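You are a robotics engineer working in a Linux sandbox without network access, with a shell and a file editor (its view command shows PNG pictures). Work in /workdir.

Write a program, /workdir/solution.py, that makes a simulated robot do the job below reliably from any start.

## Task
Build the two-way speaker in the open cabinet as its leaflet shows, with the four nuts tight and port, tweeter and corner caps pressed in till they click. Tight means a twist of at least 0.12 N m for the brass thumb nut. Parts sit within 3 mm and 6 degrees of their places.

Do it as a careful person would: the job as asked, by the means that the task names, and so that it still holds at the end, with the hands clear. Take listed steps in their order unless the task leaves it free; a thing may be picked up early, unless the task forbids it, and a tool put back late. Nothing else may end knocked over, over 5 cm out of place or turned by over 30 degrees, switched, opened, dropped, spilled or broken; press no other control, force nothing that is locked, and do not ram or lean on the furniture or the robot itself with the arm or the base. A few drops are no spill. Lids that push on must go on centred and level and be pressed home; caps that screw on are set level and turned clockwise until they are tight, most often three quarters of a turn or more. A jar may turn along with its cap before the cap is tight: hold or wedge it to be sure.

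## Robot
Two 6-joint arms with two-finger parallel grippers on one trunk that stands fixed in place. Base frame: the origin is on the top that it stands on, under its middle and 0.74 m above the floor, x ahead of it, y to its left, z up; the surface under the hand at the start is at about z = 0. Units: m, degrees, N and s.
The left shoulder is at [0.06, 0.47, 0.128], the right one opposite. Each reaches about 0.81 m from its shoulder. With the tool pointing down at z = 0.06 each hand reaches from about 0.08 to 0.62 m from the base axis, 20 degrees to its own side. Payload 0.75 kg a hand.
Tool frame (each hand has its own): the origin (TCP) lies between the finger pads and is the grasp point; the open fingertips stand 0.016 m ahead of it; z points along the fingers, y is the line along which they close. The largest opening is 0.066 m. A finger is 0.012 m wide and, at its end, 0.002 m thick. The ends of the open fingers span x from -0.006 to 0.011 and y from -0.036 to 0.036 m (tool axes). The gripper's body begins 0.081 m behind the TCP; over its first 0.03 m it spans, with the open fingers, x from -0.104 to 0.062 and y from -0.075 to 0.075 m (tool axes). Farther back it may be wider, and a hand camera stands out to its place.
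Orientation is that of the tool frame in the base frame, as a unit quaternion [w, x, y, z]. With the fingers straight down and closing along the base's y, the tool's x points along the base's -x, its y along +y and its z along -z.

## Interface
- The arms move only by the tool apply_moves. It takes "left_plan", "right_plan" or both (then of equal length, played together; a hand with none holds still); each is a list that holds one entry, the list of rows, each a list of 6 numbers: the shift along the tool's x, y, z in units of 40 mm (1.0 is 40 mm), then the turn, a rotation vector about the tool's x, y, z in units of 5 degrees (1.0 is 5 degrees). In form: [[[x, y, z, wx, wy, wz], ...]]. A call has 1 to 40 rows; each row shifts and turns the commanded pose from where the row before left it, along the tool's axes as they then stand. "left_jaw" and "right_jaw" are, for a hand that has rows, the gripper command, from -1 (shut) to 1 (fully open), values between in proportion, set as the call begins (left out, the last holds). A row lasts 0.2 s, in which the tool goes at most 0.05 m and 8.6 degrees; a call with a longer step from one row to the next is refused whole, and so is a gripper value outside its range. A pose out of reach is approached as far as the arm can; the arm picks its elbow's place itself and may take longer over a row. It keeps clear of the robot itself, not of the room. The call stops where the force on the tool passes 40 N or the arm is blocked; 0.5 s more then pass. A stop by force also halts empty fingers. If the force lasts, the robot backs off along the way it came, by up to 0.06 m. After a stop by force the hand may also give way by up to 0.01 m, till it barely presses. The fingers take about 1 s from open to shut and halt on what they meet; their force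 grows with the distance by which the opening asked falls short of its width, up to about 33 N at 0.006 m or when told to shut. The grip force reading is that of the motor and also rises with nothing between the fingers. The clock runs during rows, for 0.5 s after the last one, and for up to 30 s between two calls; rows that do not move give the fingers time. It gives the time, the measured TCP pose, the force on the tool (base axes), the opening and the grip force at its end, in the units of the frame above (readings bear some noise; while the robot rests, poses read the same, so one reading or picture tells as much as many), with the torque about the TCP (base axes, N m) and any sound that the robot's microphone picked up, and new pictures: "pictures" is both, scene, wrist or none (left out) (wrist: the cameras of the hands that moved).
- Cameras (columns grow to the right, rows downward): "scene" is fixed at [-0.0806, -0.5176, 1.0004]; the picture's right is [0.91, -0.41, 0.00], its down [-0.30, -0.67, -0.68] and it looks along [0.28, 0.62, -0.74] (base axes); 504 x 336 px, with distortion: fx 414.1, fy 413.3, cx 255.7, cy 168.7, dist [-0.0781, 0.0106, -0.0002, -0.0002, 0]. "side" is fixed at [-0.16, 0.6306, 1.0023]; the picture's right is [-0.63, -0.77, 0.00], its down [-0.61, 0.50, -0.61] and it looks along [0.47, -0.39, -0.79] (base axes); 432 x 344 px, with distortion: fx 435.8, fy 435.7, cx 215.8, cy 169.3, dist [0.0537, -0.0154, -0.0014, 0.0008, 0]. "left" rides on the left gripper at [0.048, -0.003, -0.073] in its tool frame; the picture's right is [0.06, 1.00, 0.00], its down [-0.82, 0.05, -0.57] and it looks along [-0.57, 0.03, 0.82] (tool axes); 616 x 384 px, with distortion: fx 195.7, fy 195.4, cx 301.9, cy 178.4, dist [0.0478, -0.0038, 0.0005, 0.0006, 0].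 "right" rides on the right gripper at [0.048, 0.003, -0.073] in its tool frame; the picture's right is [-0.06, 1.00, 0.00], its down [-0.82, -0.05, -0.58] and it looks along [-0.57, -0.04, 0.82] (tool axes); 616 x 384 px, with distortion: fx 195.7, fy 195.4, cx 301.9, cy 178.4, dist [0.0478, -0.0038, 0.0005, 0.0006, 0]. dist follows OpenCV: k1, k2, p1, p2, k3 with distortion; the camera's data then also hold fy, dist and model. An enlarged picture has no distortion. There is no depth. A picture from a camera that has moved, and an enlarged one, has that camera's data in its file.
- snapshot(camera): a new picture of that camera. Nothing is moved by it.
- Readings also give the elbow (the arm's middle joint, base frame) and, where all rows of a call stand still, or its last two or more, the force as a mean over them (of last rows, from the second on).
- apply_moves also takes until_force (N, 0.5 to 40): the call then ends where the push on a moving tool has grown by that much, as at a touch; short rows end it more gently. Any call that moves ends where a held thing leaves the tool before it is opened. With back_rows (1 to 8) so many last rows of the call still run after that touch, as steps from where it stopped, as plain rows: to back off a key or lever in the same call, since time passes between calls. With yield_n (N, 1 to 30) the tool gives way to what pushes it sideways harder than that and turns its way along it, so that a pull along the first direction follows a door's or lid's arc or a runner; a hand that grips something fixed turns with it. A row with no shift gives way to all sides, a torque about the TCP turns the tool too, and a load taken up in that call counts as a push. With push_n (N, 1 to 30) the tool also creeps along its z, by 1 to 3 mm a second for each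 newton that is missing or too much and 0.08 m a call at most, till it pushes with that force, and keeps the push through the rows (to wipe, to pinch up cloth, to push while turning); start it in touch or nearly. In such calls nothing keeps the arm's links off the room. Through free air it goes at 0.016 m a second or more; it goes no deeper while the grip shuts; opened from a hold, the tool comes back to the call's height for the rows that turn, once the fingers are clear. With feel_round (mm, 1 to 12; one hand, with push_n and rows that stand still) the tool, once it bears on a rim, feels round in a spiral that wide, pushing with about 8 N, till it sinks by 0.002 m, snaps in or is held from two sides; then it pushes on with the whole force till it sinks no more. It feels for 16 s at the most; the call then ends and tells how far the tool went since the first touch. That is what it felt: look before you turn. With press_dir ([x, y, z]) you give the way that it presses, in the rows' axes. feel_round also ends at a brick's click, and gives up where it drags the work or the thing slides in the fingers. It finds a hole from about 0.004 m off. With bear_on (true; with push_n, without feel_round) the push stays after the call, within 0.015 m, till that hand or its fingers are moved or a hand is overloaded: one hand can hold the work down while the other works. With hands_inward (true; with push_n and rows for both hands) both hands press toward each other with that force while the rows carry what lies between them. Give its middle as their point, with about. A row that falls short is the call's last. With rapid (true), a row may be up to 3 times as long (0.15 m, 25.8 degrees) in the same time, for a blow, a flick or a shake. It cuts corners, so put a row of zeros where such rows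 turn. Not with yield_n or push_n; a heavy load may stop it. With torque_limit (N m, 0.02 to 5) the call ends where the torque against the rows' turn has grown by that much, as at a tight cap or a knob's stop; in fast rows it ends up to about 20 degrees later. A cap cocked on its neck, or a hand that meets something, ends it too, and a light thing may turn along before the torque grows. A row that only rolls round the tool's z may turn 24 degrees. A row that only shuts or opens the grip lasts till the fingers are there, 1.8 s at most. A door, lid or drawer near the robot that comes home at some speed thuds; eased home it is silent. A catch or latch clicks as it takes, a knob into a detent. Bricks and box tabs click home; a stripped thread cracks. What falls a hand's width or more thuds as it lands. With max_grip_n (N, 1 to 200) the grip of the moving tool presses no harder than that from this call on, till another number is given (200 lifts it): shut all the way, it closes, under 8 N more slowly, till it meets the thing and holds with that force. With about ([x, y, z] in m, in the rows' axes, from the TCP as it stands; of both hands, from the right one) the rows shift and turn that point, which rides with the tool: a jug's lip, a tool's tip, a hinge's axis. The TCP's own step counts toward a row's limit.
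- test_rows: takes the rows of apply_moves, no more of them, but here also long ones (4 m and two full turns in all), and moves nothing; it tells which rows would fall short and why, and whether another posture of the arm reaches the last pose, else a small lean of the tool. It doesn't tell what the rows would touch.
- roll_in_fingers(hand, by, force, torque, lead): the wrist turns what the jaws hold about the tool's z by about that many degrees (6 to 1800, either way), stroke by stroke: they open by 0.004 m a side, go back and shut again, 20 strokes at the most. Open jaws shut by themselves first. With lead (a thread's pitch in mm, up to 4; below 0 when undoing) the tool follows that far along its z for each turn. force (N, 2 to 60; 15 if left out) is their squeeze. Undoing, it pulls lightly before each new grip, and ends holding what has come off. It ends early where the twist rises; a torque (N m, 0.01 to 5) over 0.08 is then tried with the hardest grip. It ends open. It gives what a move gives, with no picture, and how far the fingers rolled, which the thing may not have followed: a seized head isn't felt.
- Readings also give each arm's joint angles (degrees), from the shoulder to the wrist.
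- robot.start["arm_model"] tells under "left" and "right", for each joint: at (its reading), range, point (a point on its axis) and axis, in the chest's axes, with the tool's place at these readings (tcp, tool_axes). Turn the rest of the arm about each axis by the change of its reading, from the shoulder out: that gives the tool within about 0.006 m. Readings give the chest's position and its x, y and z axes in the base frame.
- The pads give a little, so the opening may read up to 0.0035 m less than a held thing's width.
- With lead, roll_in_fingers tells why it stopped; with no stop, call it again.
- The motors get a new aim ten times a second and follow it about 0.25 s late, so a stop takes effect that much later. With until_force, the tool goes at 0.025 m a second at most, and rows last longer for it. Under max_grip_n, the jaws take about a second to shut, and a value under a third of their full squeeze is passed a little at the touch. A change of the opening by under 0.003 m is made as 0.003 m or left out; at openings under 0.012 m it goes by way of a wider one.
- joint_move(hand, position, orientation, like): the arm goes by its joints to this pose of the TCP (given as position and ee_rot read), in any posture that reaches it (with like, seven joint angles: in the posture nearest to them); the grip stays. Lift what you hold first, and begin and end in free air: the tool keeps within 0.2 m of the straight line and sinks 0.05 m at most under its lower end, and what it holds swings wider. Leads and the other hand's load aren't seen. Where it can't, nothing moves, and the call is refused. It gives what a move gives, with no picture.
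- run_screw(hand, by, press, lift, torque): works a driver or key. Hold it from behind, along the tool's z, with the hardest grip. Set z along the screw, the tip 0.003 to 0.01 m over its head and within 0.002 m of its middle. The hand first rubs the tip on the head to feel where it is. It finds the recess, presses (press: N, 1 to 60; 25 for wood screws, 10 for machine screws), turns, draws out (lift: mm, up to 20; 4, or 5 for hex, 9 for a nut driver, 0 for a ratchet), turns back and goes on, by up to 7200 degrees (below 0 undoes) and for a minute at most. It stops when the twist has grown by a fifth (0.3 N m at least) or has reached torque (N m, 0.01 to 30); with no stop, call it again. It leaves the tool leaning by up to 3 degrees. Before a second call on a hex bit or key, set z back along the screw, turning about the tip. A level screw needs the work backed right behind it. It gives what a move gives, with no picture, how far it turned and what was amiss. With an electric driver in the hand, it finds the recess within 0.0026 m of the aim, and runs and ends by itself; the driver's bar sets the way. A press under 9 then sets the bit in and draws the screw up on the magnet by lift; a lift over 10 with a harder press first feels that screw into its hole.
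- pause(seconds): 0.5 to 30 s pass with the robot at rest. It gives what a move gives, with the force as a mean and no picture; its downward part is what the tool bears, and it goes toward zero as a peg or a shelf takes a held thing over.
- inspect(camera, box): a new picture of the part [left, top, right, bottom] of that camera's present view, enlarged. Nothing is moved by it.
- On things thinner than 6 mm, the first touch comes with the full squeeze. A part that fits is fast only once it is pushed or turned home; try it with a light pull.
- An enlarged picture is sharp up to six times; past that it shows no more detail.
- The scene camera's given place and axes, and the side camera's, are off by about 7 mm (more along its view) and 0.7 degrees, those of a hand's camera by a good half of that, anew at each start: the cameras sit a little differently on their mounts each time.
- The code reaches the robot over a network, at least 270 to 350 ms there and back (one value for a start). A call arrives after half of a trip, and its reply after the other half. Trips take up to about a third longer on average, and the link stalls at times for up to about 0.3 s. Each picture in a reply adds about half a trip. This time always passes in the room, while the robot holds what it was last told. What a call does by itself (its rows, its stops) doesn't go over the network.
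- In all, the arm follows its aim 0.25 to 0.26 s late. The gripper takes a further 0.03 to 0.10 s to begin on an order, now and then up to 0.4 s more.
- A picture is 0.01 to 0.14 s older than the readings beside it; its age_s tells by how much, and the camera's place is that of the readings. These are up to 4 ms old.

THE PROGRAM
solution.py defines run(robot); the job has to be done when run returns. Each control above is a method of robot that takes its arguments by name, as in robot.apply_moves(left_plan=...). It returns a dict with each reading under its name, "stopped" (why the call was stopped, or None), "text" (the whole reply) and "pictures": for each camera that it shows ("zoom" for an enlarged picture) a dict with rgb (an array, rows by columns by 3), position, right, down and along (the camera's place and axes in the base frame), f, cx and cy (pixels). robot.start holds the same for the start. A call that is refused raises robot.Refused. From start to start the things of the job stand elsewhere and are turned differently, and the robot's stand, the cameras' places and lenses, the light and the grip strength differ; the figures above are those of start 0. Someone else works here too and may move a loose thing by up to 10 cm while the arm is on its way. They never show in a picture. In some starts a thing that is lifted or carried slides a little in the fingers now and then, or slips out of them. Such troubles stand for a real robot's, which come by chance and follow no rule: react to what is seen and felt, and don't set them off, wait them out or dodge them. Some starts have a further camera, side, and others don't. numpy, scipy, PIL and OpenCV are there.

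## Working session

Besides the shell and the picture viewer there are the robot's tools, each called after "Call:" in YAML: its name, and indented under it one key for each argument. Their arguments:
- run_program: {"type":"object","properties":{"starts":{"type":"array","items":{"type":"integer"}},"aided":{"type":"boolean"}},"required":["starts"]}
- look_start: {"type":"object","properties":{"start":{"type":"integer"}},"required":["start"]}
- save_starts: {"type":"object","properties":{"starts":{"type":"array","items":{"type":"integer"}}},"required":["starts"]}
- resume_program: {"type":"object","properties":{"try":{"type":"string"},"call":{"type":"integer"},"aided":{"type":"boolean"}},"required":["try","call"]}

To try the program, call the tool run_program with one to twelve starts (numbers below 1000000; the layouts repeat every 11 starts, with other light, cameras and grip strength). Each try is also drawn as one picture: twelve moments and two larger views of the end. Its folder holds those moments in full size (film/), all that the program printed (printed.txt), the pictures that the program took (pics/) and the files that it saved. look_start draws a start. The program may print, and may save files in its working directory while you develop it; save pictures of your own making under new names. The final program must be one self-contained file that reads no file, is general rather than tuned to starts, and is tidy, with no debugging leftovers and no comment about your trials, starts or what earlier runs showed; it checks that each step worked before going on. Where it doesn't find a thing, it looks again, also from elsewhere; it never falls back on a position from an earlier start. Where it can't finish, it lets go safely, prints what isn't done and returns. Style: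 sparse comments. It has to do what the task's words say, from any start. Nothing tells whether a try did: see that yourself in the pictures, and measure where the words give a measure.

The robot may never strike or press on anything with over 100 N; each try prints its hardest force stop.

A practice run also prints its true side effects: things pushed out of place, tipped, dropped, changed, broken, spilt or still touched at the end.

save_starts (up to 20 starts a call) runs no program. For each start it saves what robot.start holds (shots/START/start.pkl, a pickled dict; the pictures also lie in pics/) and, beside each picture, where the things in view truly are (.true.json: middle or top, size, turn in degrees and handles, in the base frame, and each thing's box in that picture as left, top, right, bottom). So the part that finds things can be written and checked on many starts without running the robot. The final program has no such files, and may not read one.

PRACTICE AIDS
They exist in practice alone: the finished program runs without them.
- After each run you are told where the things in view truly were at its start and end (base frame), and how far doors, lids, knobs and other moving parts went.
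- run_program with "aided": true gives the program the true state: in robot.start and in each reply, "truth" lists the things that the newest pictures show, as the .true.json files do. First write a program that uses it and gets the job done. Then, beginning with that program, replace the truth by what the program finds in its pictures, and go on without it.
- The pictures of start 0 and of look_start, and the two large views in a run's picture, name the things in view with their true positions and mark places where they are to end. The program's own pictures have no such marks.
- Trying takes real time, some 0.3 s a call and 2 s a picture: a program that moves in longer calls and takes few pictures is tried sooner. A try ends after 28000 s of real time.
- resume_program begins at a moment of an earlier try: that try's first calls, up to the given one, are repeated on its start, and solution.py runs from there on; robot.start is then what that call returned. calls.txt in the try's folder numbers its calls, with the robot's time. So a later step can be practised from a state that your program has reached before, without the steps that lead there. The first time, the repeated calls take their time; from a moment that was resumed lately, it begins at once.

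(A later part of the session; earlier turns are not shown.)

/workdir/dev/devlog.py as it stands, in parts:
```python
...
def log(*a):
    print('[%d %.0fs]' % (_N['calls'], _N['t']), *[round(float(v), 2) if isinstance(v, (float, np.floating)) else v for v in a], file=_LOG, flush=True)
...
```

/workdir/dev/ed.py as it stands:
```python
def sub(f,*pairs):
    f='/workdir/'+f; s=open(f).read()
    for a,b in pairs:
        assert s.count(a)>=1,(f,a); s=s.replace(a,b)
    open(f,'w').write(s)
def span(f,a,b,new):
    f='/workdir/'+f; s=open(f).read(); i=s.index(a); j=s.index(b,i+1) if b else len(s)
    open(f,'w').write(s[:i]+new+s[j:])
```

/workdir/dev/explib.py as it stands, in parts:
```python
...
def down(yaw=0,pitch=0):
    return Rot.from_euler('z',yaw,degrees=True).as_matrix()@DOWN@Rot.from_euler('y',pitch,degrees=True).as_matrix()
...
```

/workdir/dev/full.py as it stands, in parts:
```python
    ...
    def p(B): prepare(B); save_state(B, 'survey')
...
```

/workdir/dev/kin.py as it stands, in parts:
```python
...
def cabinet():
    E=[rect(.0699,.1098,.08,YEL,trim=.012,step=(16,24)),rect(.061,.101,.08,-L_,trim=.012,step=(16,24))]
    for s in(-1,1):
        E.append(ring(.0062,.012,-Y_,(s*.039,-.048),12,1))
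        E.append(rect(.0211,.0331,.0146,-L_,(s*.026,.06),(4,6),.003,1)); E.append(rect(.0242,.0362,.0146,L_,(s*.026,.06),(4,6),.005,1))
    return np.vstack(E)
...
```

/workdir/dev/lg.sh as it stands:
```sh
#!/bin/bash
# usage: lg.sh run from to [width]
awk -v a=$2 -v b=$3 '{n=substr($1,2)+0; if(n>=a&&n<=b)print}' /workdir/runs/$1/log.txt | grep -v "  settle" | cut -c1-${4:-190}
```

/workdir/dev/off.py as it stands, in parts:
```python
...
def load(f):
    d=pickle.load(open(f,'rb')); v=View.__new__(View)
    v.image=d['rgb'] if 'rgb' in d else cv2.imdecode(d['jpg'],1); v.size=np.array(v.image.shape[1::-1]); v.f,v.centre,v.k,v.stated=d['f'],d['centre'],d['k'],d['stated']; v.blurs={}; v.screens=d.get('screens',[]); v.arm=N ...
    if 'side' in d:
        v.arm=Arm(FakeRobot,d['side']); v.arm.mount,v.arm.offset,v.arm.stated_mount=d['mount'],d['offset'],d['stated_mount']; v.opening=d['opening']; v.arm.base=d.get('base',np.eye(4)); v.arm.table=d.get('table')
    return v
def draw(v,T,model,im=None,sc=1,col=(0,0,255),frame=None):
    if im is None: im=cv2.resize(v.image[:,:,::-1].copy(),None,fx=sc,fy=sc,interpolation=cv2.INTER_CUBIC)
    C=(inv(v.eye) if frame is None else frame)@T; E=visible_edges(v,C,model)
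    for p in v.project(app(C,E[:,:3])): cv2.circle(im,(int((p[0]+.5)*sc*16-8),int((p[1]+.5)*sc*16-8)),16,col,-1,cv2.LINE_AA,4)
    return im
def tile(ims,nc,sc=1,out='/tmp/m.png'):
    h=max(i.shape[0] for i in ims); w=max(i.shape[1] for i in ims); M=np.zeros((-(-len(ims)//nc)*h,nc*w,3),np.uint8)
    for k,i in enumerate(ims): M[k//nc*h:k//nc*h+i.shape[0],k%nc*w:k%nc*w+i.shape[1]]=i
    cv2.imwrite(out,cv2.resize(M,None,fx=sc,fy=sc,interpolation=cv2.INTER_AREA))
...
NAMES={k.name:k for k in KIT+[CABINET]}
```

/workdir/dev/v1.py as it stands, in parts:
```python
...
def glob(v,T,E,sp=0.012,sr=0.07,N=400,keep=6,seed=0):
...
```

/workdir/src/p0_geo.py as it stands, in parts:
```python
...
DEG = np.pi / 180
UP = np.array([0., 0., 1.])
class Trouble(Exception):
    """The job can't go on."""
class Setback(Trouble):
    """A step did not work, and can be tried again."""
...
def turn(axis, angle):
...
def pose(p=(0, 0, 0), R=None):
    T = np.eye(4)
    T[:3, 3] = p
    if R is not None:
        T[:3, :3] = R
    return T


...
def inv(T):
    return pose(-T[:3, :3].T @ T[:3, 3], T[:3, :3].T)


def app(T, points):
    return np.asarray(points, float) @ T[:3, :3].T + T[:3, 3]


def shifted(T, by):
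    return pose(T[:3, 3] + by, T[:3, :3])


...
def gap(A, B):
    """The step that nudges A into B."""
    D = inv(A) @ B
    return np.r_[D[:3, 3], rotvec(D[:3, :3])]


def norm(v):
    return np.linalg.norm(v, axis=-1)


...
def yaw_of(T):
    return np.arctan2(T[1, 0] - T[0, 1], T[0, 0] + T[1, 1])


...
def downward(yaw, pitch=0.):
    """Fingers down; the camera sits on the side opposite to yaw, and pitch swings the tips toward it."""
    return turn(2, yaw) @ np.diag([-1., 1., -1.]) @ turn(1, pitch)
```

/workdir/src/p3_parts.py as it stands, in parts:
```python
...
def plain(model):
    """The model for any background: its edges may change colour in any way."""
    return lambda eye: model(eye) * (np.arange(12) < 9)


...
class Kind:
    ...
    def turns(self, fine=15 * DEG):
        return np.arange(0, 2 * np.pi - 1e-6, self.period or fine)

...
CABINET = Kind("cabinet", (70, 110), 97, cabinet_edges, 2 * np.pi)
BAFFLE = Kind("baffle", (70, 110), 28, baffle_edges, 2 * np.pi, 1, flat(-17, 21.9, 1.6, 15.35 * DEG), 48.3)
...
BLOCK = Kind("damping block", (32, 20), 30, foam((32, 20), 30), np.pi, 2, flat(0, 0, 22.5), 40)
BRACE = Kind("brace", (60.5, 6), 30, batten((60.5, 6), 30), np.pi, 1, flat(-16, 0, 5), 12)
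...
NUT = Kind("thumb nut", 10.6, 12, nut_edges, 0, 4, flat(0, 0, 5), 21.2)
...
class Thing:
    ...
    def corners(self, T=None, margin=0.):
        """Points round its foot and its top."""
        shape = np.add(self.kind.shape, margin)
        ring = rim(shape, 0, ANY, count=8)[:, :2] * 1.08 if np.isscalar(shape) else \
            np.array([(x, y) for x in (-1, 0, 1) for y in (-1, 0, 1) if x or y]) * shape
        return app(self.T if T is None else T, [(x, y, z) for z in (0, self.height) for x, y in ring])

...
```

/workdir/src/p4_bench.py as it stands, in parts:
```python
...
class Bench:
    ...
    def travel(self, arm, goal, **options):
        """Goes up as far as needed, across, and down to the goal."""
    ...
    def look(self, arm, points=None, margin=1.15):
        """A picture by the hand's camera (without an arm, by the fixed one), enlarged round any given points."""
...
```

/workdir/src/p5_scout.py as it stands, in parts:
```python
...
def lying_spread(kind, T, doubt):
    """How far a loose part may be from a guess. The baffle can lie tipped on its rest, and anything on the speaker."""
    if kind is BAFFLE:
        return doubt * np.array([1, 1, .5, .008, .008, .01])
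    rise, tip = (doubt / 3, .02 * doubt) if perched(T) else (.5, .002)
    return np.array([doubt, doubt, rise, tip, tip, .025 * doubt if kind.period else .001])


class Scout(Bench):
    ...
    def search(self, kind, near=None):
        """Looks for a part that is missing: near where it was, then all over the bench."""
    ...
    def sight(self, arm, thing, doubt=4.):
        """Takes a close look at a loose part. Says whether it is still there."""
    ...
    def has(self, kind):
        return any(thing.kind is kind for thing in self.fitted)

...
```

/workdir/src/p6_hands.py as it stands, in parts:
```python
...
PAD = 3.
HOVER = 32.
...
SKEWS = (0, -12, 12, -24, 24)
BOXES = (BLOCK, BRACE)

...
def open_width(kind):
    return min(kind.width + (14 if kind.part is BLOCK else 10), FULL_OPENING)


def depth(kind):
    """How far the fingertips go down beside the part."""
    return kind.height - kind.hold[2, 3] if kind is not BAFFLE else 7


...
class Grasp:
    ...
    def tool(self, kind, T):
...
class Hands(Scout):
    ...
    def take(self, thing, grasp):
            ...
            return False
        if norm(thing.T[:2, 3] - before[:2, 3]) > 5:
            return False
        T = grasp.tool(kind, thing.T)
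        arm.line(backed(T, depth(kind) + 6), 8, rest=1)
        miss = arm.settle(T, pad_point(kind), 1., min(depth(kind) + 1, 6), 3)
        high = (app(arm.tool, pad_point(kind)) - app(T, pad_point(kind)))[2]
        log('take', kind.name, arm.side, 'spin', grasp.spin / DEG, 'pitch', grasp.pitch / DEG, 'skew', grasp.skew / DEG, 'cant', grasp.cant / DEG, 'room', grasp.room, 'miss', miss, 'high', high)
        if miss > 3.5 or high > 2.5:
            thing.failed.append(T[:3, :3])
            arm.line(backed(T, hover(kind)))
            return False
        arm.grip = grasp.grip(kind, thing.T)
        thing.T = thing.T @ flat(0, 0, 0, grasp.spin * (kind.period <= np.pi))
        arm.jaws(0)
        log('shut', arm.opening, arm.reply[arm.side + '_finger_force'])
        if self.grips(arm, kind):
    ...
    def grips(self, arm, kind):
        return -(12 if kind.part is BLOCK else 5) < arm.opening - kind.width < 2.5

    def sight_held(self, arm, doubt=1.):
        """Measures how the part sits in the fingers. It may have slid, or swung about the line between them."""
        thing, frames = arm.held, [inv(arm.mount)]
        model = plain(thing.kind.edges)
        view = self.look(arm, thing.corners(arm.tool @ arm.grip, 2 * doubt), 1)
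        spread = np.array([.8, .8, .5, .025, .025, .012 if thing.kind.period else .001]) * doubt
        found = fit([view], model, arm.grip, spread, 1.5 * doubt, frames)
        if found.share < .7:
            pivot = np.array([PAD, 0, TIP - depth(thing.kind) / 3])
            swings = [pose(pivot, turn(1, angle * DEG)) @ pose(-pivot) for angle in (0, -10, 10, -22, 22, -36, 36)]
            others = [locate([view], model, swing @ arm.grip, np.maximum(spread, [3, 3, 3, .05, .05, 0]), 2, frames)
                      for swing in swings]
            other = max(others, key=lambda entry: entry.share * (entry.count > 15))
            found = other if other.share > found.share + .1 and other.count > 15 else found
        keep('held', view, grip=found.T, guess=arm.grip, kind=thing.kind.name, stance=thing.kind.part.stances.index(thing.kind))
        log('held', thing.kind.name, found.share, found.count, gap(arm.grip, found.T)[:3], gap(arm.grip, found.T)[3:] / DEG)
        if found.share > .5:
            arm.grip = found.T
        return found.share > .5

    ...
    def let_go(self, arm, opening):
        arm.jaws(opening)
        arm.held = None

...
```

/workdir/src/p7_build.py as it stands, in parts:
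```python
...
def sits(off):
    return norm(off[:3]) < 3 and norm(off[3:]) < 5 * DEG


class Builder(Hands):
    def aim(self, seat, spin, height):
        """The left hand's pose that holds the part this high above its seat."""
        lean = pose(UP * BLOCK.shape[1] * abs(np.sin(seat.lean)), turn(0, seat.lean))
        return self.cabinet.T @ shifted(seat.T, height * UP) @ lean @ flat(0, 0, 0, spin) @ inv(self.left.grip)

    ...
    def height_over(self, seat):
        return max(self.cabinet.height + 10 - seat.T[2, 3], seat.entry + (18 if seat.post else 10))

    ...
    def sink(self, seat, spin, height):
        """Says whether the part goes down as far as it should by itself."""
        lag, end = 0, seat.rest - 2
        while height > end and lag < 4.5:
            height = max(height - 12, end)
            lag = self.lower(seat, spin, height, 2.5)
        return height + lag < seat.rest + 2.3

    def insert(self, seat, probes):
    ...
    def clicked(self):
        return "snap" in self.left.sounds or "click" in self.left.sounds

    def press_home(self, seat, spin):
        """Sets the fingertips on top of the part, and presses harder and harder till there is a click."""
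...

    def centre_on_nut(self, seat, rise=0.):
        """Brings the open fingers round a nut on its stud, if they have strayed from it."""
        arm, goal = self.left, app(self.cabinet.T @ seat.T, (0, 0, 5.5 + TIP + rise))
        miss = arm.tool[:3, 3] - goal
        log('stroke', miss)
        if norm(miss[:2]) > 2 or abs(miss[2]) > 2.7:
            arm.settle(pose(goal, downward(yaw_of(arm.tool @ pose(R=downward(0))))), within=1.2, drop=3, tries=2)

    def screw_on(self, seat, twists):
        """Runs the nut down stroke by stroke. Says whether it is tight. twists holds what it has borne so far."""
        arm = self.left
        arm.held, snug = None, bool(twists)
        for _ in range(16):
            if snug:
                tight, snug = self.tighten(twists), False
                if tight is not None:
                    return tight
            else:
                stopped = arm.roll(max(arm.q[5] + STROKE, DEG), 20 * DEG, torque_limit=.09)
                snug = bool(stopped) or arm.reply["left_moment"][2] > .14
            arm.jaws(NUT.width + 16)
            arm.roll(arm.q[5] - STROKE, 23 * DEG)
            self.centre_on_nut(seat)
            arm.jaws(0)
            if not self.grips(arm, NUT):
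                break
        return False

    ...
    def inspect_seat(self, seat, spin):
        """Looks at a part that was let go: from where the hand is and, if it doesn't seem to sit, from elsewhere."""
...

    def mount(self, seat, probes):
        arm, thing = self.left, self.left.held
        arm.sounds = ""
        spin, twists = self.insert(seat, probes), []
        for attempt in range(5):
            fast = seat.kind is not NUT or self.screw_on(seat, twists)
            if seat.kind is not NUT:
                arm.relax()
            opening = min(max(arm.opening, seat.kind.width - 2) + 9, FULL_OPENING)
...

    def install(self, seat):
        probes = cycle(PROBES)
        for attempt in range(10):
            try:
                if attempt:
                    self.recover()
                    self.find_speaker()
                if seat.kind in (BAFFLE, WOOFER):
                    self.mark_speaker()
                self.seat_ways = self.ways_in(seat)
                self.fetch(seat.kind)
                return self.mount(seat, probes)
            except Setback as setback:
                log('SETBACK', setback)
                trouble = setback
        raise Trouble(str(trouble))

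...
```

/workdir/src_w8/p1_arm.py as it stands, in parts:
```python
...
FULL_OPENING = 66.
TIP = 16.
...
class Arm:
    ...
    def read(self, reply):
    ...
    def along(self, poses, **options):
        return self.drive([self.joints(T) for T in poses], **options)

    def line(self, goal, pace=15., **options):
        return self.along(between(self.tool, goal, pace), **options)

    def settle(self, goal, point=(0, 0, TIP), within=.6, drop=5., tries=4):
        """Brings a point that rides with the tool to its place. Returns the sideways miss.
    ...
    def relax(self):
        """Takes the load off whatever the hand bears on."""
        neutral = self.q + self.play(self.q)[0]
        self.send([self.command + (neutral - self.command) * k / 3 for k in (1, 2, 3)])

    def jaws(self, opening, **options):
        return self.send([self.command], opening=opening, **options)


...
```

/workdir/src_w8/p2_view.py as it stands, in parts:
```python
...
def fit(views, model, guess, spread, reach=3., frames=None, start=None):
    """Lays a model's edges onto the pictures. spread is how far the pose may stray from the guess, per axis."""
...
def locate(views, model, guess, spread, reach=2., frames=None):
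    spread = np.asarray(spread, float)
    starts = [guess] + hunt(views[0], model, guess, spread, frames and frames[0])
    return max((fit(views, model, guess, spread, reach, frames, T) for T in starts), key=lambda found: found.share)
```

```bash
cd /workdir && awk '{n=substr($1,2)+0; if(n>=690&&n<=750)print}' runs/036_start82/log.txt | cut -c1-230; echo;  awk '{n=substr($1,2)+0; if(n>=690&&n<=740)print}' runs/036_start91/log.txt | cut -c1-230
```

```text
[690 1270s] speaker 0.85 0.93 99 [ 0.03  0.78 -0.01] [ 0.    0.   -0.03]
[691 1270s] post 1.0 32 [0.42 0.93 0.  ]
[695 1278s]   settle [-0.14  0.67 -0.11] [-0.07  0.26 -0.33  0.21  0.31 -0.43] [ 45.15  -2.02 111.98  -3.5   71.01  -8.67]
[696 1281s] lower 4.6 [ 0.28 -0.5   0.62] [1.5, -0.3, 2.6] 19.5
[697 1281s] held thumb nut 1.0 40 [-0.09  0.    0.03] [-0.01  0.03 -0.  ]
[698 1283s] lower 2.3 [ 0.21 -0.74  1.98] [0.5, 0.4, 9.3] 19.5
[701 1291s] stroke [-0.26 -0.26  0.54]
[705 1301s] stroke [-0.4   0.49 -0.29]
[709 1313s] stroke [-1.12  0.62 -1.81]
[713 1324s] stroke [-1.08  0.26 -2.19]
[717 1337s] stroke [-0.74  1.33 -2.37]
[721 1350s] stroke [-1.89  0.77 -2.67]
[724 1355s]   settle [ 1.46 -0.17  0.42] [-0.02 -0.13  0.24  0.28 -0.05 -0.21] [ 44.89  -1.62 113.69  -2.98  68.88 149.02]
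[727 1360s]   settle [ 0.08 -0.39  0.57] [ 0.07 -0.05  0.18 -0.17 -0.18 -0.14] [ 44.97  -1.54 113.62  -3.44  68.75 149.09]
[731 1370s] stroke [-2.06 -0.93 -3.04]
[734 1376s]   settle [ 0.67 -1.14  2.39] [-0.11 -0.12  0.64  0.07 -0.62 -0.46] [ 44.8   -1.61 114.08  -3.2   68.31 148.53]
[737 1380s]   settle [ 0.86  2.03 -1.24] [ 0.22  0.07 -0.34  0.23  0.29 -0.31] [ 45.12  -1.41 113.1   -3.04  69.22 148.68]
[739 1386s]   ~ apply_moves {'stopped': 'stopped in row 14 (left hand): the torque grew by the amount asked; the commanded pose is now the measured one'}
[741 1391s] stroke [-1.07 -2.07  0.33]
[744 1396s]   settle [-0.34  2.13 -2.6 ] [-0.1  -0.26 -0.22  0.54 -0.09 -0.42] [ 44.8   -1.74 113.22  -2.72  68.84 148.52]
[747 1400s]   settle [ 1.02  0.04 -1.33] [-0.02 -0.26  0.03  0.25  0.17 -0.1 ] [ 44.89  -1.74 113.47  -3.02  69.1  148.84]

[691 1261s]   settle [-0.17 -0.63 -0.06] [-0.02 -0.06  0.06 -0.12 -0.    0.43] [ 45.11   2.35 106.6   -2.4   67.63  -0.28]
[692 1264s] lower 4.6 [-0.33 -0.26 -0.15] [1.2, -0.4, 7.5] 19.1
[693 1264s] held thumb nut 0.97 39 [-0.03  0.01  0.05] [0.15 0.23 0.  ]
[694 1266s] lower 2.3 [-0.21 -0.2   2.01] [1.2, 0.0, 14.8] 19.1
[697 1274s] stroke [-1.02  0.13 -1.8 ]
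[701 1285s] stroke [-1.39 -0.1  -2.21]
[705 1295s] stroke [-0.84 -0.13 -2.65]
[709 1306s] stroke [-1.69  0.32 -3.45]
[712 1310s]   settle [ 0.76  0.58 -0.16] [ 0.2  -0.   -0.03 -0.08  0.08  0.32] [ 45.08   3.2  107.51  -1.97  66.02 149.12]
[716 1321s] stroke [-0.76 -0.49 -1.41]
[720 1331s] stroke [-0.86 -0.1  -2.06]
[724 1342s] stroke [-1.92 -0.43 -2.77]
[727 1346s]   settle [-0.4   1.08  0.56] [ 0.12  0.19 -0.12 -0.07 -0.12  0.3 ] [ 45.     3.39 107.41  -1.96  65.83 149.34]
[729 1351s]   ~ apply_moves {'stopped': 'stopped in row 13 (left hand): the torque grew by the amount asked; the commanded pose is now the measured one'}
[731 1356s] stroke [-2.87 -2.89 -0.51]
[734 1361s]   settle [ 1.48  1.04 -0.7 ] [ 0.24 -0.12  0.01  0.08  0.08  0.04] [ 45.12   3.08 107.55  -1.82  66.03 148.93]
[737 1366s]   settle [-0.83 -0.46 -1.83] [-0.1  -0.11 -0.23 -0.08  0.28  0.34] [ 44.78   3.09 107.31  -1.97  66.22 149.22]
```

```bash
cd /workdir && python3 - <<'E'
import glob,re,collections,numpy as np
D=collections.defaultdict(list)
for f in glob.glob('runs/03[36]_*/log.txt'):
    for l in open(f):
        m=re.match(r'\[(\d+) \S+ held ([a-z ]+) ([\d.]+) (\d+) \[(.*?)\] \[(.*?)\]',l)
        if m: D[m[2]].append((float(m[3]),int(m[4]),np.abs(np.array(m[6].split(),float))[:2].max(),f.split('/')[1],m[1]))
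for k,v in D.items():
    s=np.array([x[0] for x in v]); print(k,len(v),np.percentile(s,[1,5,25,50]).round(2),(s<.7).sum(),[(x[3][4:],x[4],x[0],x[1],round(x[2])) for x in v if x[2]>8 or x[0]<.55][:14])
E
dev/lg.sh 036_start83 205 275 150 | grep -v "~ apply"
```

```text
crossover 103 [0.64 0.7  0.76 0.82] 5 [('start91', '71', 0.48, 39, 0)]
damping block 249 [0.79 0.88 0.95 0.98] 0 [('start85', '136', 0.89, 40, 12), ('start85', '140', 0.96, 44, 11), ('start79', '178', 0.89, 16, 21), ('start86', '128', 0.79, 37, 16)]
brace 169 [0.64 0.7  0.78 0.85] 8 [('start83', '246', 0.75, 24, 35), ('start83', '250', 0.9, 45, 34), ('start83', '259', 0.69, 20, 21), ('start83', '263', 0.83, 40, 28), ('start81', '240', 0.67, 33, 13), ('start81', '389', 0.79, 38, 14), ('start81', '396', 0.94, 44, 12), ('start81', '449', 0.52, 25, 1), ('start77', '195', 0.79, 33, 22), ('start77', '199', 0.74, 31, 24), ('start77', '211', 0.79, 38, 8), ('start77', '224', 0.76, 32, 17)]
baffle 71 [0.78 0.8  0.85 0.88] 0 []
tweeter 138 [0.77 0.91 0.98 0.99] 1 []
port 132 [0.79 0.87 0.96 0.98] 0 []
woofer 96 [0.84 0.88 0.94 0.96] 0 []
washer 368 [0.84 0.87 0.9  0.95] 0 [('start91', '630', 1.0, 38, 11), ('start71', '482', 1.0, 38, 14)]
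thumb nut 371 [0.88 0.93 0.95 0.98] 0 []
corner cap 314 [0.86 0.9  1.   1.  ] 0 []
[206 423s] speaker 0.98 1.0 44 [0.69 0.55 0.03] [ 0.   0.  -0.2]
[207 423s] seat both 1.0 [-0.39  0.65 -0.01] 1.0 [-0.33  0.26 -0.25]
[207 423s] seat damping block 1.0 58 [-0.39  0.65 -0.01] [-0.   -0.   -0.22]
[207 423s] === state block wall 458
[209 430s] sight brace 1.0 64 [0.47 0.01 0.26]
[213 438s] take brace left spin 0.0 pitch 0.0 skew 0.0 cant 0.0 room 60.07 miss 0.13 high -0.27
[214 439s] shut 10.7 32.6
[217 442s] held brace 1.0 50 [-0.03 -0.62  0.78] [-1.44  0.28  0.07]
[219 450s] held brace 0.74 37 [-0.22 -0.17 -0.05] [-0.04  0.86 -0.2 ]
[220 450s] speaker 1.0 1.0 63 [ 0.35 -0.09  0.01] [-0.    0.   -0.02]
[223 454s] held brace 0.86 44 [-1.23  0.19  0.71] [0.94 2.43 0.24]
[233 473s] lower 24.5 [0.42 0.63 3.31] [0.7, 2.5, 6.2] 10.7
[233 473s] not in
[237 478s] held brace 0.81 34 [1.06 0.21 0.04] [-0.04 -1.17  0.16]
[238 478s] speaker 1.0 1.0 70 [ 0.08 -0.05  0.01] [-0.    0.   -0.02]
[241 482s] held brace 0.71 30 [ 0.04 -0.06  0.01] [-0.13 -0.46 -0.01]
[245 490s] lower 24.5 [ 0.25 -0.48  0.18] [0.3, -0.7, 2.0] 10.7
[246 490s] held brace 0.75 24 [ 5.24  0.22 13.44] [ -3.81 -34.7   -1.54]
[246 490s] not in
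[250 498s] held brace 0.9 45 [-10.66   0.36 -10.7 ] [ 3.2  34.1   1.59]
[251 498s] speaker 0.98 1.0 58 [-0.65 -0.43  0.01] [ 0.    0.   -0.06]
[254 508s] held brace 0.86 44 [ 0.17  0.02 -0.08] [-0.06  0.07  0.  ]
[258 516s] lower 24.5 [1.19 0.31 1.98] [2.7, -1.9, 7.8] 10.7
[259 516s] held brace 0.69 20 [ 2.5  -0.06  9.36] [ -3.84 -20.78  -0.85]
[259 516s] not in
[263 524s] held brace 0.83 40 [-10.03   0.45  -8.53] [ 3.12 28.15  1.24]
[263 524s] SETBACK the brace hangs askew in the fingers
[266 534s] held brace 0.98 47 [-0.24  0.13 -0.07] [0.32 1.55 0.12]
[268 538s] set down brace [491.26 450.21   0.75]
[272 543s] watch 5 0.88 0.91 175 [ 0.51  0.22 -0.  ] [-0.   -0.    0.04]
[274 548s] speaker 0.99 1.0 110 [-0.43 -0.3  -0.  ] [-0.    0.   -0.04]
```

```bash
cd /workdir && cp -r src src_w9 && cat > /tmp/t1.py <<'E'
exec(open('/workdir/dev/off.py').read())
import re
fs=[]
for f in sorted(glob.glob('/workdir/runs/03[36]_*/k/*_held.pkl')):
    d=pickle.load(open(f,'rb'))
    if d['kind'] in('brace','damping block','crossover'): fs.append(f)
for f in fs:
    v=load(f); d=v.d; k=NAMES[d['kind']].stances[d['stance']]; model=plain(k.edges); frames=[inv(v.arm.mount)]; g=d['guess']
    spread=np.array([.8,.8,.5,.025,.025,.012 if k.period else .001])
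    found=fit([v],model,g,spread,1.5,frames)
    if found.share>=.7 : continue
    if norm(gap(g,d['grip'])[3:])<5*DEG and found.share>.6: continue
    pivot=np.array([PAD,0,TIP-depth(k)/3])
    others=[locate([v],model,pose(pivot,turn(1,a*DEG))@pose(-pivot)@g,np.maximum(spread,[3,3,3,.05,.05,0]),2,frames) for a in (0,-10,10,-22,22,-36,36)]
    a=max(others,key=lambda e:e.share*(e.count>15)); b=max(others,key=merit)
    s=lambda o:'%.2f %d %s'%(o.share,o.count,(gap(g,o.T)[3:]/DEG).round(0))
    print(f.split('/')[3][4:],os.path.basename(f)[:4],k.name[:6],'plain',s(found),'| share',s(a),'| merit',s(b) if b is not a else '=')
E
python3 /tmp/t1.py 2>&1 | tail -50
```

```text
start73 0071 crosso plain 0.26 22 [ 1. -0.  0.] | share 0.90 76 [0. 0. 3.] | merit =
start73 0167 dampin plain 0.26 11 [-0. -0.  0.] | share 0.69 31 [ -4. -12.  -1.] | merit =
start75 0103 dampin plain 0.43 20 [-1. -0.  1.] | share 0.63 27 [-3. 22.  0.] | merit =
start76 0106 dampin plain 0.21 10 [ 0. -0.  1.] | share 0.73 33 [-5. 27.  2.] | merit =
start77 0165 brace plain 0.43 18 [0. 0. 0.] | share 0.79 34 [0. 0. 0.] | merit =
start77 0169 brace plain 0.55 23 [-0.  0.  0.] | share 0.84 38 [-0. -1.  0.] | merit =
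start77 0177 brace plain 0.26 11 [-0. -0. -0.] | share 0.66 29 [ 0.  1. -0.] | merit =
start77 0190 brace plain 0.45 20 [-0.  1.  0.] | share 0.81 35 [-1.  1.  0.] | merit =
start77 0195 brace plain 0.26 11 [ 0. -1. -0.] | share 0.71 30 [ 0.  6. -0.] | merit =
start77 0199 brace plain 0.67 28 [ 1.  0. -0.] | share 0.77 33 [ 4. 15. -0.] | merit =
start77 0203 brace plain 0.50 19 [ 1. -1.  0.] | share 0.86 37 [ 5. -2. -0.] | merit =
start77 0211 brace plain 0.48 21 [-0.  1.  0.] | share 0.81 35 [0. 9. 0.] | merit =
start77 0224 brace plain 0.55 23 [-1. -1.  0.] | share 0.74 28 [-0. 17.  0.] | merit =
start78 0155 dampin plain 0.57 27 [-0.  1.  0.] | share 1.00 48 [1. 1. 0.] | merit =
start79 0178 dampin plain 0.33 12 [-1. -2.  0.] | share 0.78 29 [-1.  5.  0.] | merit =
start81 0240 brace plain 0.36 16 [-0. -1. -0.] | share 0.67 29 [-0. 12. -0.] | merit =
start81 0276 brace plain 0.57 26 [-0.  2. -0.] | share 0.73 30 [-5.  8.  0.] | merit =
start81 0298 brace plain 0.57 25 [-0.  3. -0.] | share 0.84 37 [-0.  4.  0.] | merit =
start81 0354 brace plain 0.45 20 [ 0.  3. -0.] | share 0.84 37 [ 0.  5. -0.] | merit =
start81 0389 brace plain 0.29 13 [-0.  2.  0.] | share 0.79 34 [-0. 13. -0.] | merit =
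start81 0440 brace plain 0.53 24 [ 0.  2. -0.] | share 0.75 33 [-0.  5. -0.] | merit =
start81 0449 brace plain 0.37 15 [-1.  1.  0.] | share 0.71 30 [0. 4. 0.] | merit =
start83 0246 brace plain 0.65 33 [-0. -1. -0.] | share 0.75 24 [ -4. -35.  -2.] | merit =
start83 0250 brace plain 0.57 28 [-1. -0.  1.] | share 0.90 45 [ 3. 34.  2.] | merit =
start83 0259 brace plain 0.59 30 [ 1. -0. -0.] | share 0.69 20 [ -4. -21.  -1.] | merit 0.67 33 [ 0.  8. -0.]
start83 0263 brace plain 0.54 27 [0. 1. 1.] | share 0.83 40 [ 3. 28.  1.] | merit =
start84 0163 dampin plain 0.59 22 [ 1. -2. -0.] | share 1.00 40 [ 2.  0. -1.] | merit =
start84 0181 dampin plain 0.57 26 [-1.  1.  0.] | share 0.98 46 [1. 1. 0.] | merit =
start85 0136 dampin plain 0.67 31 [0. 0. 0.] | share 0.89 40 [-1. 12. -1.] | merit =
start85 0140 dampin plain 0.60 27 [0. 0. 0.] | share 0.96 44 [  1. -11.   1.] | merit =
start86 0128 dampin plain 0.32 16 [0. 1. 1.] | share 0.82 37 [-7. 24.  2.] | merit =
start87 0100 dampin plain 0.31 15 [-1.  0.  1.] | share 0.71 22 [ 12. -35.   4.] | merit =
start87 0153 dampin plain 0.32 15 [ 0.  0. -2.] | share 0.95 39 [ 1. -0. -2.] | merit =
start91 0071 crosso plain 0.48 39 [0. 0. 0.] | share 0.51 36 [ 5. 21. -3.] | merit =
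start91 0176 dampin plain 0.55 26 [-0.  0.  0.] | share 1.00 48 [-0.  1.  0.] | merit =
```

```bash
cd /workdir && cat dev/ed.py && python3 - <<'E'
exec(open('dev/ed.py').read())
sub('src/p6_hands.py',
("if miss > 3.5 or high > 2.5:","if miss > 3.5 or not -4 < high < 2.5:"),
("""            swings = [pose(pivot, turn(1, angle * DEG)) @ pose(-pivot) for angle in (0, -10, 10, -22, 22, -36, 36)]
            others = [locate([view], model, swing @ arm.grip, np.maximum(spread, [3, 3, 3, .05, .05, 0]), 2, frames)
                      for swing in swings]
            other = max(others, key=lambda entry: entry.share * (entry.count > 15))
            found = other if other.share > found.share + .1 and other.count > 15 else found
""","""            grips = [pose(pivot, turn(1, angle * DEG)) @ pose(-pivot) @ arm.grip for angle in SWINGS]
            view = self.look(arm, np.vstack([thing.corners(arm.tool @ grip, 4) for grip in grips[:5]]), 1)
            spread = np.maximum(spread, [3, 3, 3, .05, .05, 0])
            other = max((locate([view], model, grip, spread, 2, frames) for grip in grips), key=merit)
            found = other if other.share > found.share + .1 and other.count > max(found.count, 15) else found
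"""),
("BOXES = (BLOCK, BRACE)","SWINGS = (0, -10, 10, -22, 22, -36, 36)\nBOXES = (BLOCK, BRACE)"))
E
grep -n "SWINGS" src/*.py
```

```text
def sub(f,*pairs):
    f='/workdir/'+f; s=open(f).read()
    for a,b in pairs:
        assert s.count(a)>=1,(f,a); s=s.replace(a,b)
    open(f,'w').write(s)
def span(f,a,b,new):
    f='/workdir/'+f; s=open(f).read(); i=s.index(a); j=s.index(b,i+1) if b else len(s)
    open(f,'w').write(s[:i]+new+s[j:])
src/p6_hands.py:8:SWINGS = (0, -10, 10, -22, 22, -36, 36)
src/p6_hands.py:200:            grips = [pose(pivot, turn(1, angle * DEG)) @ pose(-pivot) @ arm.grip for angle in SWINGS]
```

```bash
cd /workdir && grep -B1 "NOT SEATED" runs/03[036]_*/log.txt | cut -c1-150; python3 - <<'E'
import glob,re,collections,numpy as np
for key in ('seat','sight'):
  D=collections.defaultdict(list)
  for f in glob.glob('runs/03[036]_*/log.txt'):
    for l in open(f):
        m=re.match(r'\[(\d+) \S+ '+key+r' ([a-z ]+) ([\d.]+) (\d+) \[',l)
        if m: D[m[2]].append((float(m[3]),int(m[4]),f.split('/')[1],m[1]))
  for k,v in D.items():
    s=np.array([x[0] for x in v]); print(key,k,len(v),np.percentile(s,[0,2,10,50]).round(2),[(x[2][9:],x[3],x[0]) for x in v if x[0]<.62][:8])
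E
```

```text
runs/030_start63/log.txt-[631 1116s] seat thumb nut 1.0 64 [-0.7   0.06 -0.  ] [-0. -0.  0.]
runs/030_start63/log.txt:[631 1116s] NOT SEATED False
--
runs/030_start66/log.txt-[593 1113s] seat thumb nut 0.98 62 [-0.85  0.2   0.  ] [-0. -0. -0.]
runs/030_start66/log.txt:[593 1113s] NOT SEATED False
--
runs/030_start66/log.txt-[606 1131s] seat thumb nut 0.98 63 [-0.99  0.38 -0.  ] [-0. -0. -0.]
runs/030_start66/log.txt:[606 1131s] NOT SEATED False
--
runs/030_start67/log.txt-[785 1434s] seat thumb nut 0.97 62 [-0.59 -0.62 -0.  ] [0. 0. 0.]
runs/030_start67/log.txt:[785 1434s] NOT SEATED False
--
runs/033_start72/log.txt-[733 1306s] seat thumb nut 0.98 63 [-0.97 -0.72  0.  ] [ 0. -0. -0.]
runs/033_start72/log.txt:[733 1306s] NOT SEATED False
--
runs/036_start82/log.txt-[758 1425s] seat thumb nut 0.8 35 [ 0.34  0.2  -0.  ] [ 0.  0. -0.]
runs/036_start82/log.txt:[758 1425s] NOT SEATED False
--
runs/036_start91/log.txt-[748 1391s] seat thumb nut 0.89 39 [ 0.11  0.25 -0.  ] [-0.  0. -0.]
runs/036_start91/log.txt:[748 1391s] NOT SEATED False
seat crossover 34 [0.64 0.64 0.71 0.77] []
seat damping block 68 [0.59 0.72 0.9  1.  ] [('85', '212', 0.59)]
seat brace 35 [0.27 0.35 0.69 0.84] [('81', '460', 0.27), ('81', '463', 0.39), ('81', '466', 0.52)]
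seat baffle 33 [0.68 0.7  0.74 0.79] []
seat tweeter 33 [0.97 0.97 0.97 0.99] []
seat port 33 [0.61 0.64 0.69 0.81] [('73', '391', 0.61)]
seat woofer 33 [0.88 0.9  0.92 0.94] []
seat washer 132 [0.88 0.9  0.92 0.95] []
seat thumb nut 139 [0.8  0.86 0.89 0.95] []
seat corner cap 132 [0.82 0.84 0.89 1.  ] []
sight crossover 45 [0.82 0.82 0.84 0.89] []
sight damping block 125 [0.   0.   0.79 1.  ] [('88', '92', 0.0), ('90', '187', 0.0), ('69', '89', 0.0), ('65', '151', 0.0), ('65', '157', 0.35)]
sight brace 46 [0.5  0.5  0.53 1.  ] [('62', '201', 0.54), ('62', '207', 0.52), ('76', '195', 0.5), ('76', '201', 0.5), ('76', '207', 0.5), ('76', '213', 0.5)]
sight baffle 35 [0.73 0.73 0.77 0.81] []
sight tweeter 67 [0.72 0.8  0.97 0.99] []
sight port 67 [0.   0.03 0.71 0.8 ] [('83', '405', 0.0), ('86', '379', 0.0), ('60', '352', 0.08)]
sight woofer 35 [0.09 0.64 0.92 0.98] [('85', '423', 0.09)]
sight washer 201 [0.81 0.88 0.89 0.92] []
sight thumb nut 218 [0.   0.9  0.94 0.98] [('76', '859', 0.0), ('76', '882', 0.0)]
sight corner cap 163 [0.71 0.76 0.82 0.89] []
```

```bash
cd /workdir && python3 - <<'E'
exec(open('dev/ed.py').read())
span('src/p7_build.py','    def centre_on_nut(','    def screw_on(','''    def centre_on_nut(self, seat, rise=0.):
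        """Brings the open fingers round a nut on its stud. They may have strayed, or have dragged the speaker along."""
        arm, nut = self.left, Thing(NUT, shifted(self.cabinet.T @ seat.T, 2 * UP))
        expected = app(nut.T, 9 * UP)
        if self.sight(arm, nut):
            self.cabinet.T = shifted(self.cabinet.T, (app(nut.T, 9 * UP) - expected) * (1, 1, 0))
        goal = app(self.cabinet.T @ seat.T, (0, 0, 5.5 + TIP + rise))
        miss = arm.tool[:3, 3] - goal
        log('stroke', miss, 'nut moved', app(nut.T, 9 * UP) - expected, 'in tool', app(inv(arm.tool), app(nut.T, 9 * UP)))
        if norm(miss[:2]) > 2 or abs(miss[2]) > 2.7:
            arm.settle(pose(goal, downward(yaw_of(arm.tool @ pose(R=downward(0))))), within=1.2, drop=3, tries=2)

''')
span('src/p7_build.py','    def mount(','    def install(','''    def deliver(self, seat, probes):
        """Puts the part into its seat, and returns its spin. If it slips out right over the seat, it may fall in."""
        arm = self.left
        try:
            return self.insert(seat, probes)
        except Setback:
            spin = min(seat.kind.turns(np.pi), key=lambda spin: norm(gap(arm.tool, self.aim(seat, spin, 0))[3:]))
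            above = self.aim(seat, spin, self.height_over(seat) + 5)
            arm.jaws(0)
            if arm.opening > 3 or norm((arm.tool - above)[:2, 3]) > 15:
                raise
        log('SETBACK lost over the seat')
        arm.held = None
        arm.line(above @ pose((seat.peek, 0, 0)), 8, rest=1)
        arm.jaws(open_width(seat.kind))
        return spin

    def fasten(self, seat, spin, twists):
        """Screws the part on or presses it home if it needs that, and leaves it. Says whether it is fast."""
        arm = self.left
        fast = seat.kind is not NUT or self.screw_on(seat, twists)
        if seat.kind is not NUT:
            arm.relax()
        opening = min(max(arm.opening, seat.kind.width - 2) + 9, FULL_OPENING)
        self.let_go(arm, opening)
        above = shifted(arm.tool, UP * HOVER)
        if seat.ledge and not self.clicked():
            fast = self.press_home(seat, spin)
        arm.line(above, 8, rest=1, opening=opening)
        if seat.peek > 0:
            arm.line(above @ pose((seat.peek, 0, -10)), 8, rest=1)
        return fast

    def regrip(self, seat, spin, rise):
        """Takes hold again of a part that lies this high in its seat. Says whether it then goes down."""
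        arm, above = self.left, self.aim(seat, spin, HOVER)
        if norm(gap(arm.tool, above)[:3]) > 7:
            self.travel(arm, above)
        if seat.kind is NUT:
            self.centre_on_nut(seat, rise)
            arm.jaws(0)
            return True
        arm.settle(self.aim(seat, spin, rise), drop=12, tries=2)
        arm.jaws(0)
        arm.held = Thing(seat.kind, arm.tool @ arm.grip)
        return self.grips(arm, seat.kind) and self.sink(seat, spin, max(rise, seat.rest))

    def mount(self, seat, probes):
        self.left.sounds = ""
        spin, twists = self.deliver(seat, probes), []
        dropped = not self.left.held
        for attempt in range(5):
            fast = not (dropped and attempt == 0) and self.fasten(seat, spin, twists)
            self.fitted.append(Thing(seat.kind, seat.T))
            self.cabinet.height = 110 if self.has(BAFFLE) else CABINET.height
            off = self.inspect_seat(seat, spin)
            if fast and off is not None and sits(off):
                return
            self.fitted.pop()
            log('NOT SEATED', fast)
            if off is None:
                self.search(seat.kind, app(self.cabinet.T, seat.T[:3, 3]))
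                break
            if seat.kind is NUT and attempt == 4:
                raise Trouble("a thumb nut would not go tight")
            if not self.regrip(seat, spin, off[2]):
                break
        raise Setback(f"the {seat.kind.name} did not come to sit in its place")

''')
E
dev/lg.sh 036_start92 59 100 150 | grep -v "identify"; ls runs/036_start92/st; dev/lg.sh 033_start76 193 222 150; cat dev/resume.txt
```

```text
[59 135s] leaflet 200.0 0.44 86 [542.23 200.18  -0.49] 1.35
[59 135s] === state survey wall 254
[61 156s] sight crossover 0.86 93 [-0.27  0.11  0.31]
[65 163s] take crossover left spin 0.0 pitch 0.0 skew 0.0 cant 0.0 room 18.81 miss 0.56 high 0.33
[66 165s] shut 32.8 32.4
[68 168s]   ~ apply_moves {'stopped': 'stopped in row 4 (left hand): the held thing left the tool; the commanded pose is now the measured one'}
[68 168s] SETBACK the crossover slipped out of the fingers
[73 174s] watch 5 0.92 0.94 214 [ 0.16 -0.01  0.  ] [-0.   -0.   -0.01]
[75 178s] speaker 0.86 0.89 207 [-0.27 -0.04 -0.01] [-0.   -0.    0.02]
[77 182s] sight crossover 0.87 97 [-0.24 -0.24  0.37]
[84 194s] take crossover left spin 0.0 pitch 0.0 skew 0.0 cant 0.0 room 19.51 miss 1.0 high -0.54
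[85 196s] shut 32.8 32.9
[88 199s] held crossover 0.91 74 [-0.22  0.05  0.19] [-0.25  0.12 -0.01]
[90 206s] held crossover 0.84 68 [-0.07 -0.06  0.04] [-0.02 -0.   -0.15]
[91 206s] speaker 0.95 0.97 112 [ 0.52  0.04 -0.01] [-0.    0.   -0.02]
[93 211s]   ~ apply_moves {'stopped': 'stopped in row 5 (left hand): the held thing left the tool; the commanded pose is now the measured one'}
[93 211s] SETBACK the crossover slipped out of the fingers
[96 218s] fallen crossover []
[98 221s] fallen crossover []
[100 224s] fallen crossover []
0059_survey.pkl
[193 357s] seat both 1.0 [-0.59  0.88  0.01] 0.98 [ 0.24  0.62 -0.61]
[193 357s] seat damping block 1.0 52 [-0.59  0.88  0.01] [-0.   -0.   -0.06]
[193 357s] === state block wall 277
[195 364s] sight brace 0.5 34 [ 0.36 -0.71  0.  ]
[197 367s] identify brace [(2.54, array([495., 547.]))]
[199 370s] examine brace [(0, 68, 1.0), (2, -29, 0.45), (1, -77, 0.15)] [495.37 547.3 ]
[201 375s] sight brace 0.5 34 [-0.44  0.1   0.  ]
[203 379s] identify brace [(2.54, array([495., 547.]))]
[205 382s] examine brace [(0, 63, 0.97), (2, -29, 0.45), (1, -78, 0.14)] [495.49 547.3 ]
[207 387s] sight brace 0.5 34 [-0.44  0.32 -0.17]
[209 390s] identify brace [(2.54, array([495., 547.]))]
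[211 394s] examine brace [(0, 68, 1.0), (2, -29, 0.45), (1, -76, 0.15)] [495.22 547.46]
[213 399s] sight brace 0.5 34 [-0.14  0.12 -0.22]
[215 402s] identify brace [(2.54, array([495., 547.]))]
[217 405s] examine brace [(0, 68, 1.0), (2, -29, 0.45), (1, -79, 0.15)] [495.62 547.52]
[219 410s] sight brace 0.76 52 [-0.47  0.01 -0.49]
033_start76/st/0856_nut.pkl 16
```

```bash
cd /workdir && cat > /tmp/t2.py <<'E'
exec(open('/workdir/dev/off.py').read())
ims=[]
for f in ['033_start76/k/0195_sight.pkl','033_start76/k/0219_sight.pkl','030_start62/k/0201_sight.pkl','030_start65/k/0157_sight.pkl']:
    v=load('/workdir/runs/'+f); d=v.d; k=NAMES[d['kind']].stances[d['stance']]
    found=locate([v],k.edges,d['T'],lying_spread(k,d['T'],4.)); p=locate([v],plain(k.edges),d['T'],lying_spread(k,d['T'],4.))
    print(f,found.share,found.count,found.rough,'plain',p.share,gap(found.T,p.T))
    ims.append(draw(v,found.T,k.edges))
tile(ims,2,1)
E
python3 /tmp/t2.py
```

```text
033_start76/k/0195_sight.pkl 0.640625 41 0.78125 plain 0.84375 [0.01 0.14 0.21 0.   0.   0.  ]
033_start76/k/0219_sight.pkl 0.71875 46 1.0 plain 0.84375 [-0.01 -0.21  0.34 -0.   -0.    0.  ]
030_start62/k/0201_sight.pkl 0.640625 41 0.640625 plain 0.984375 [-0.07 -0.28  0.16 -0.    0.   -0.  ]
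030_start65/k/0157_sight.pkl 0.44642857142857145 25 0.44642857142857145 plain 0.42857142857142855 [ 5.98  0.04  0.1  -0.    0.    0.  ]
```

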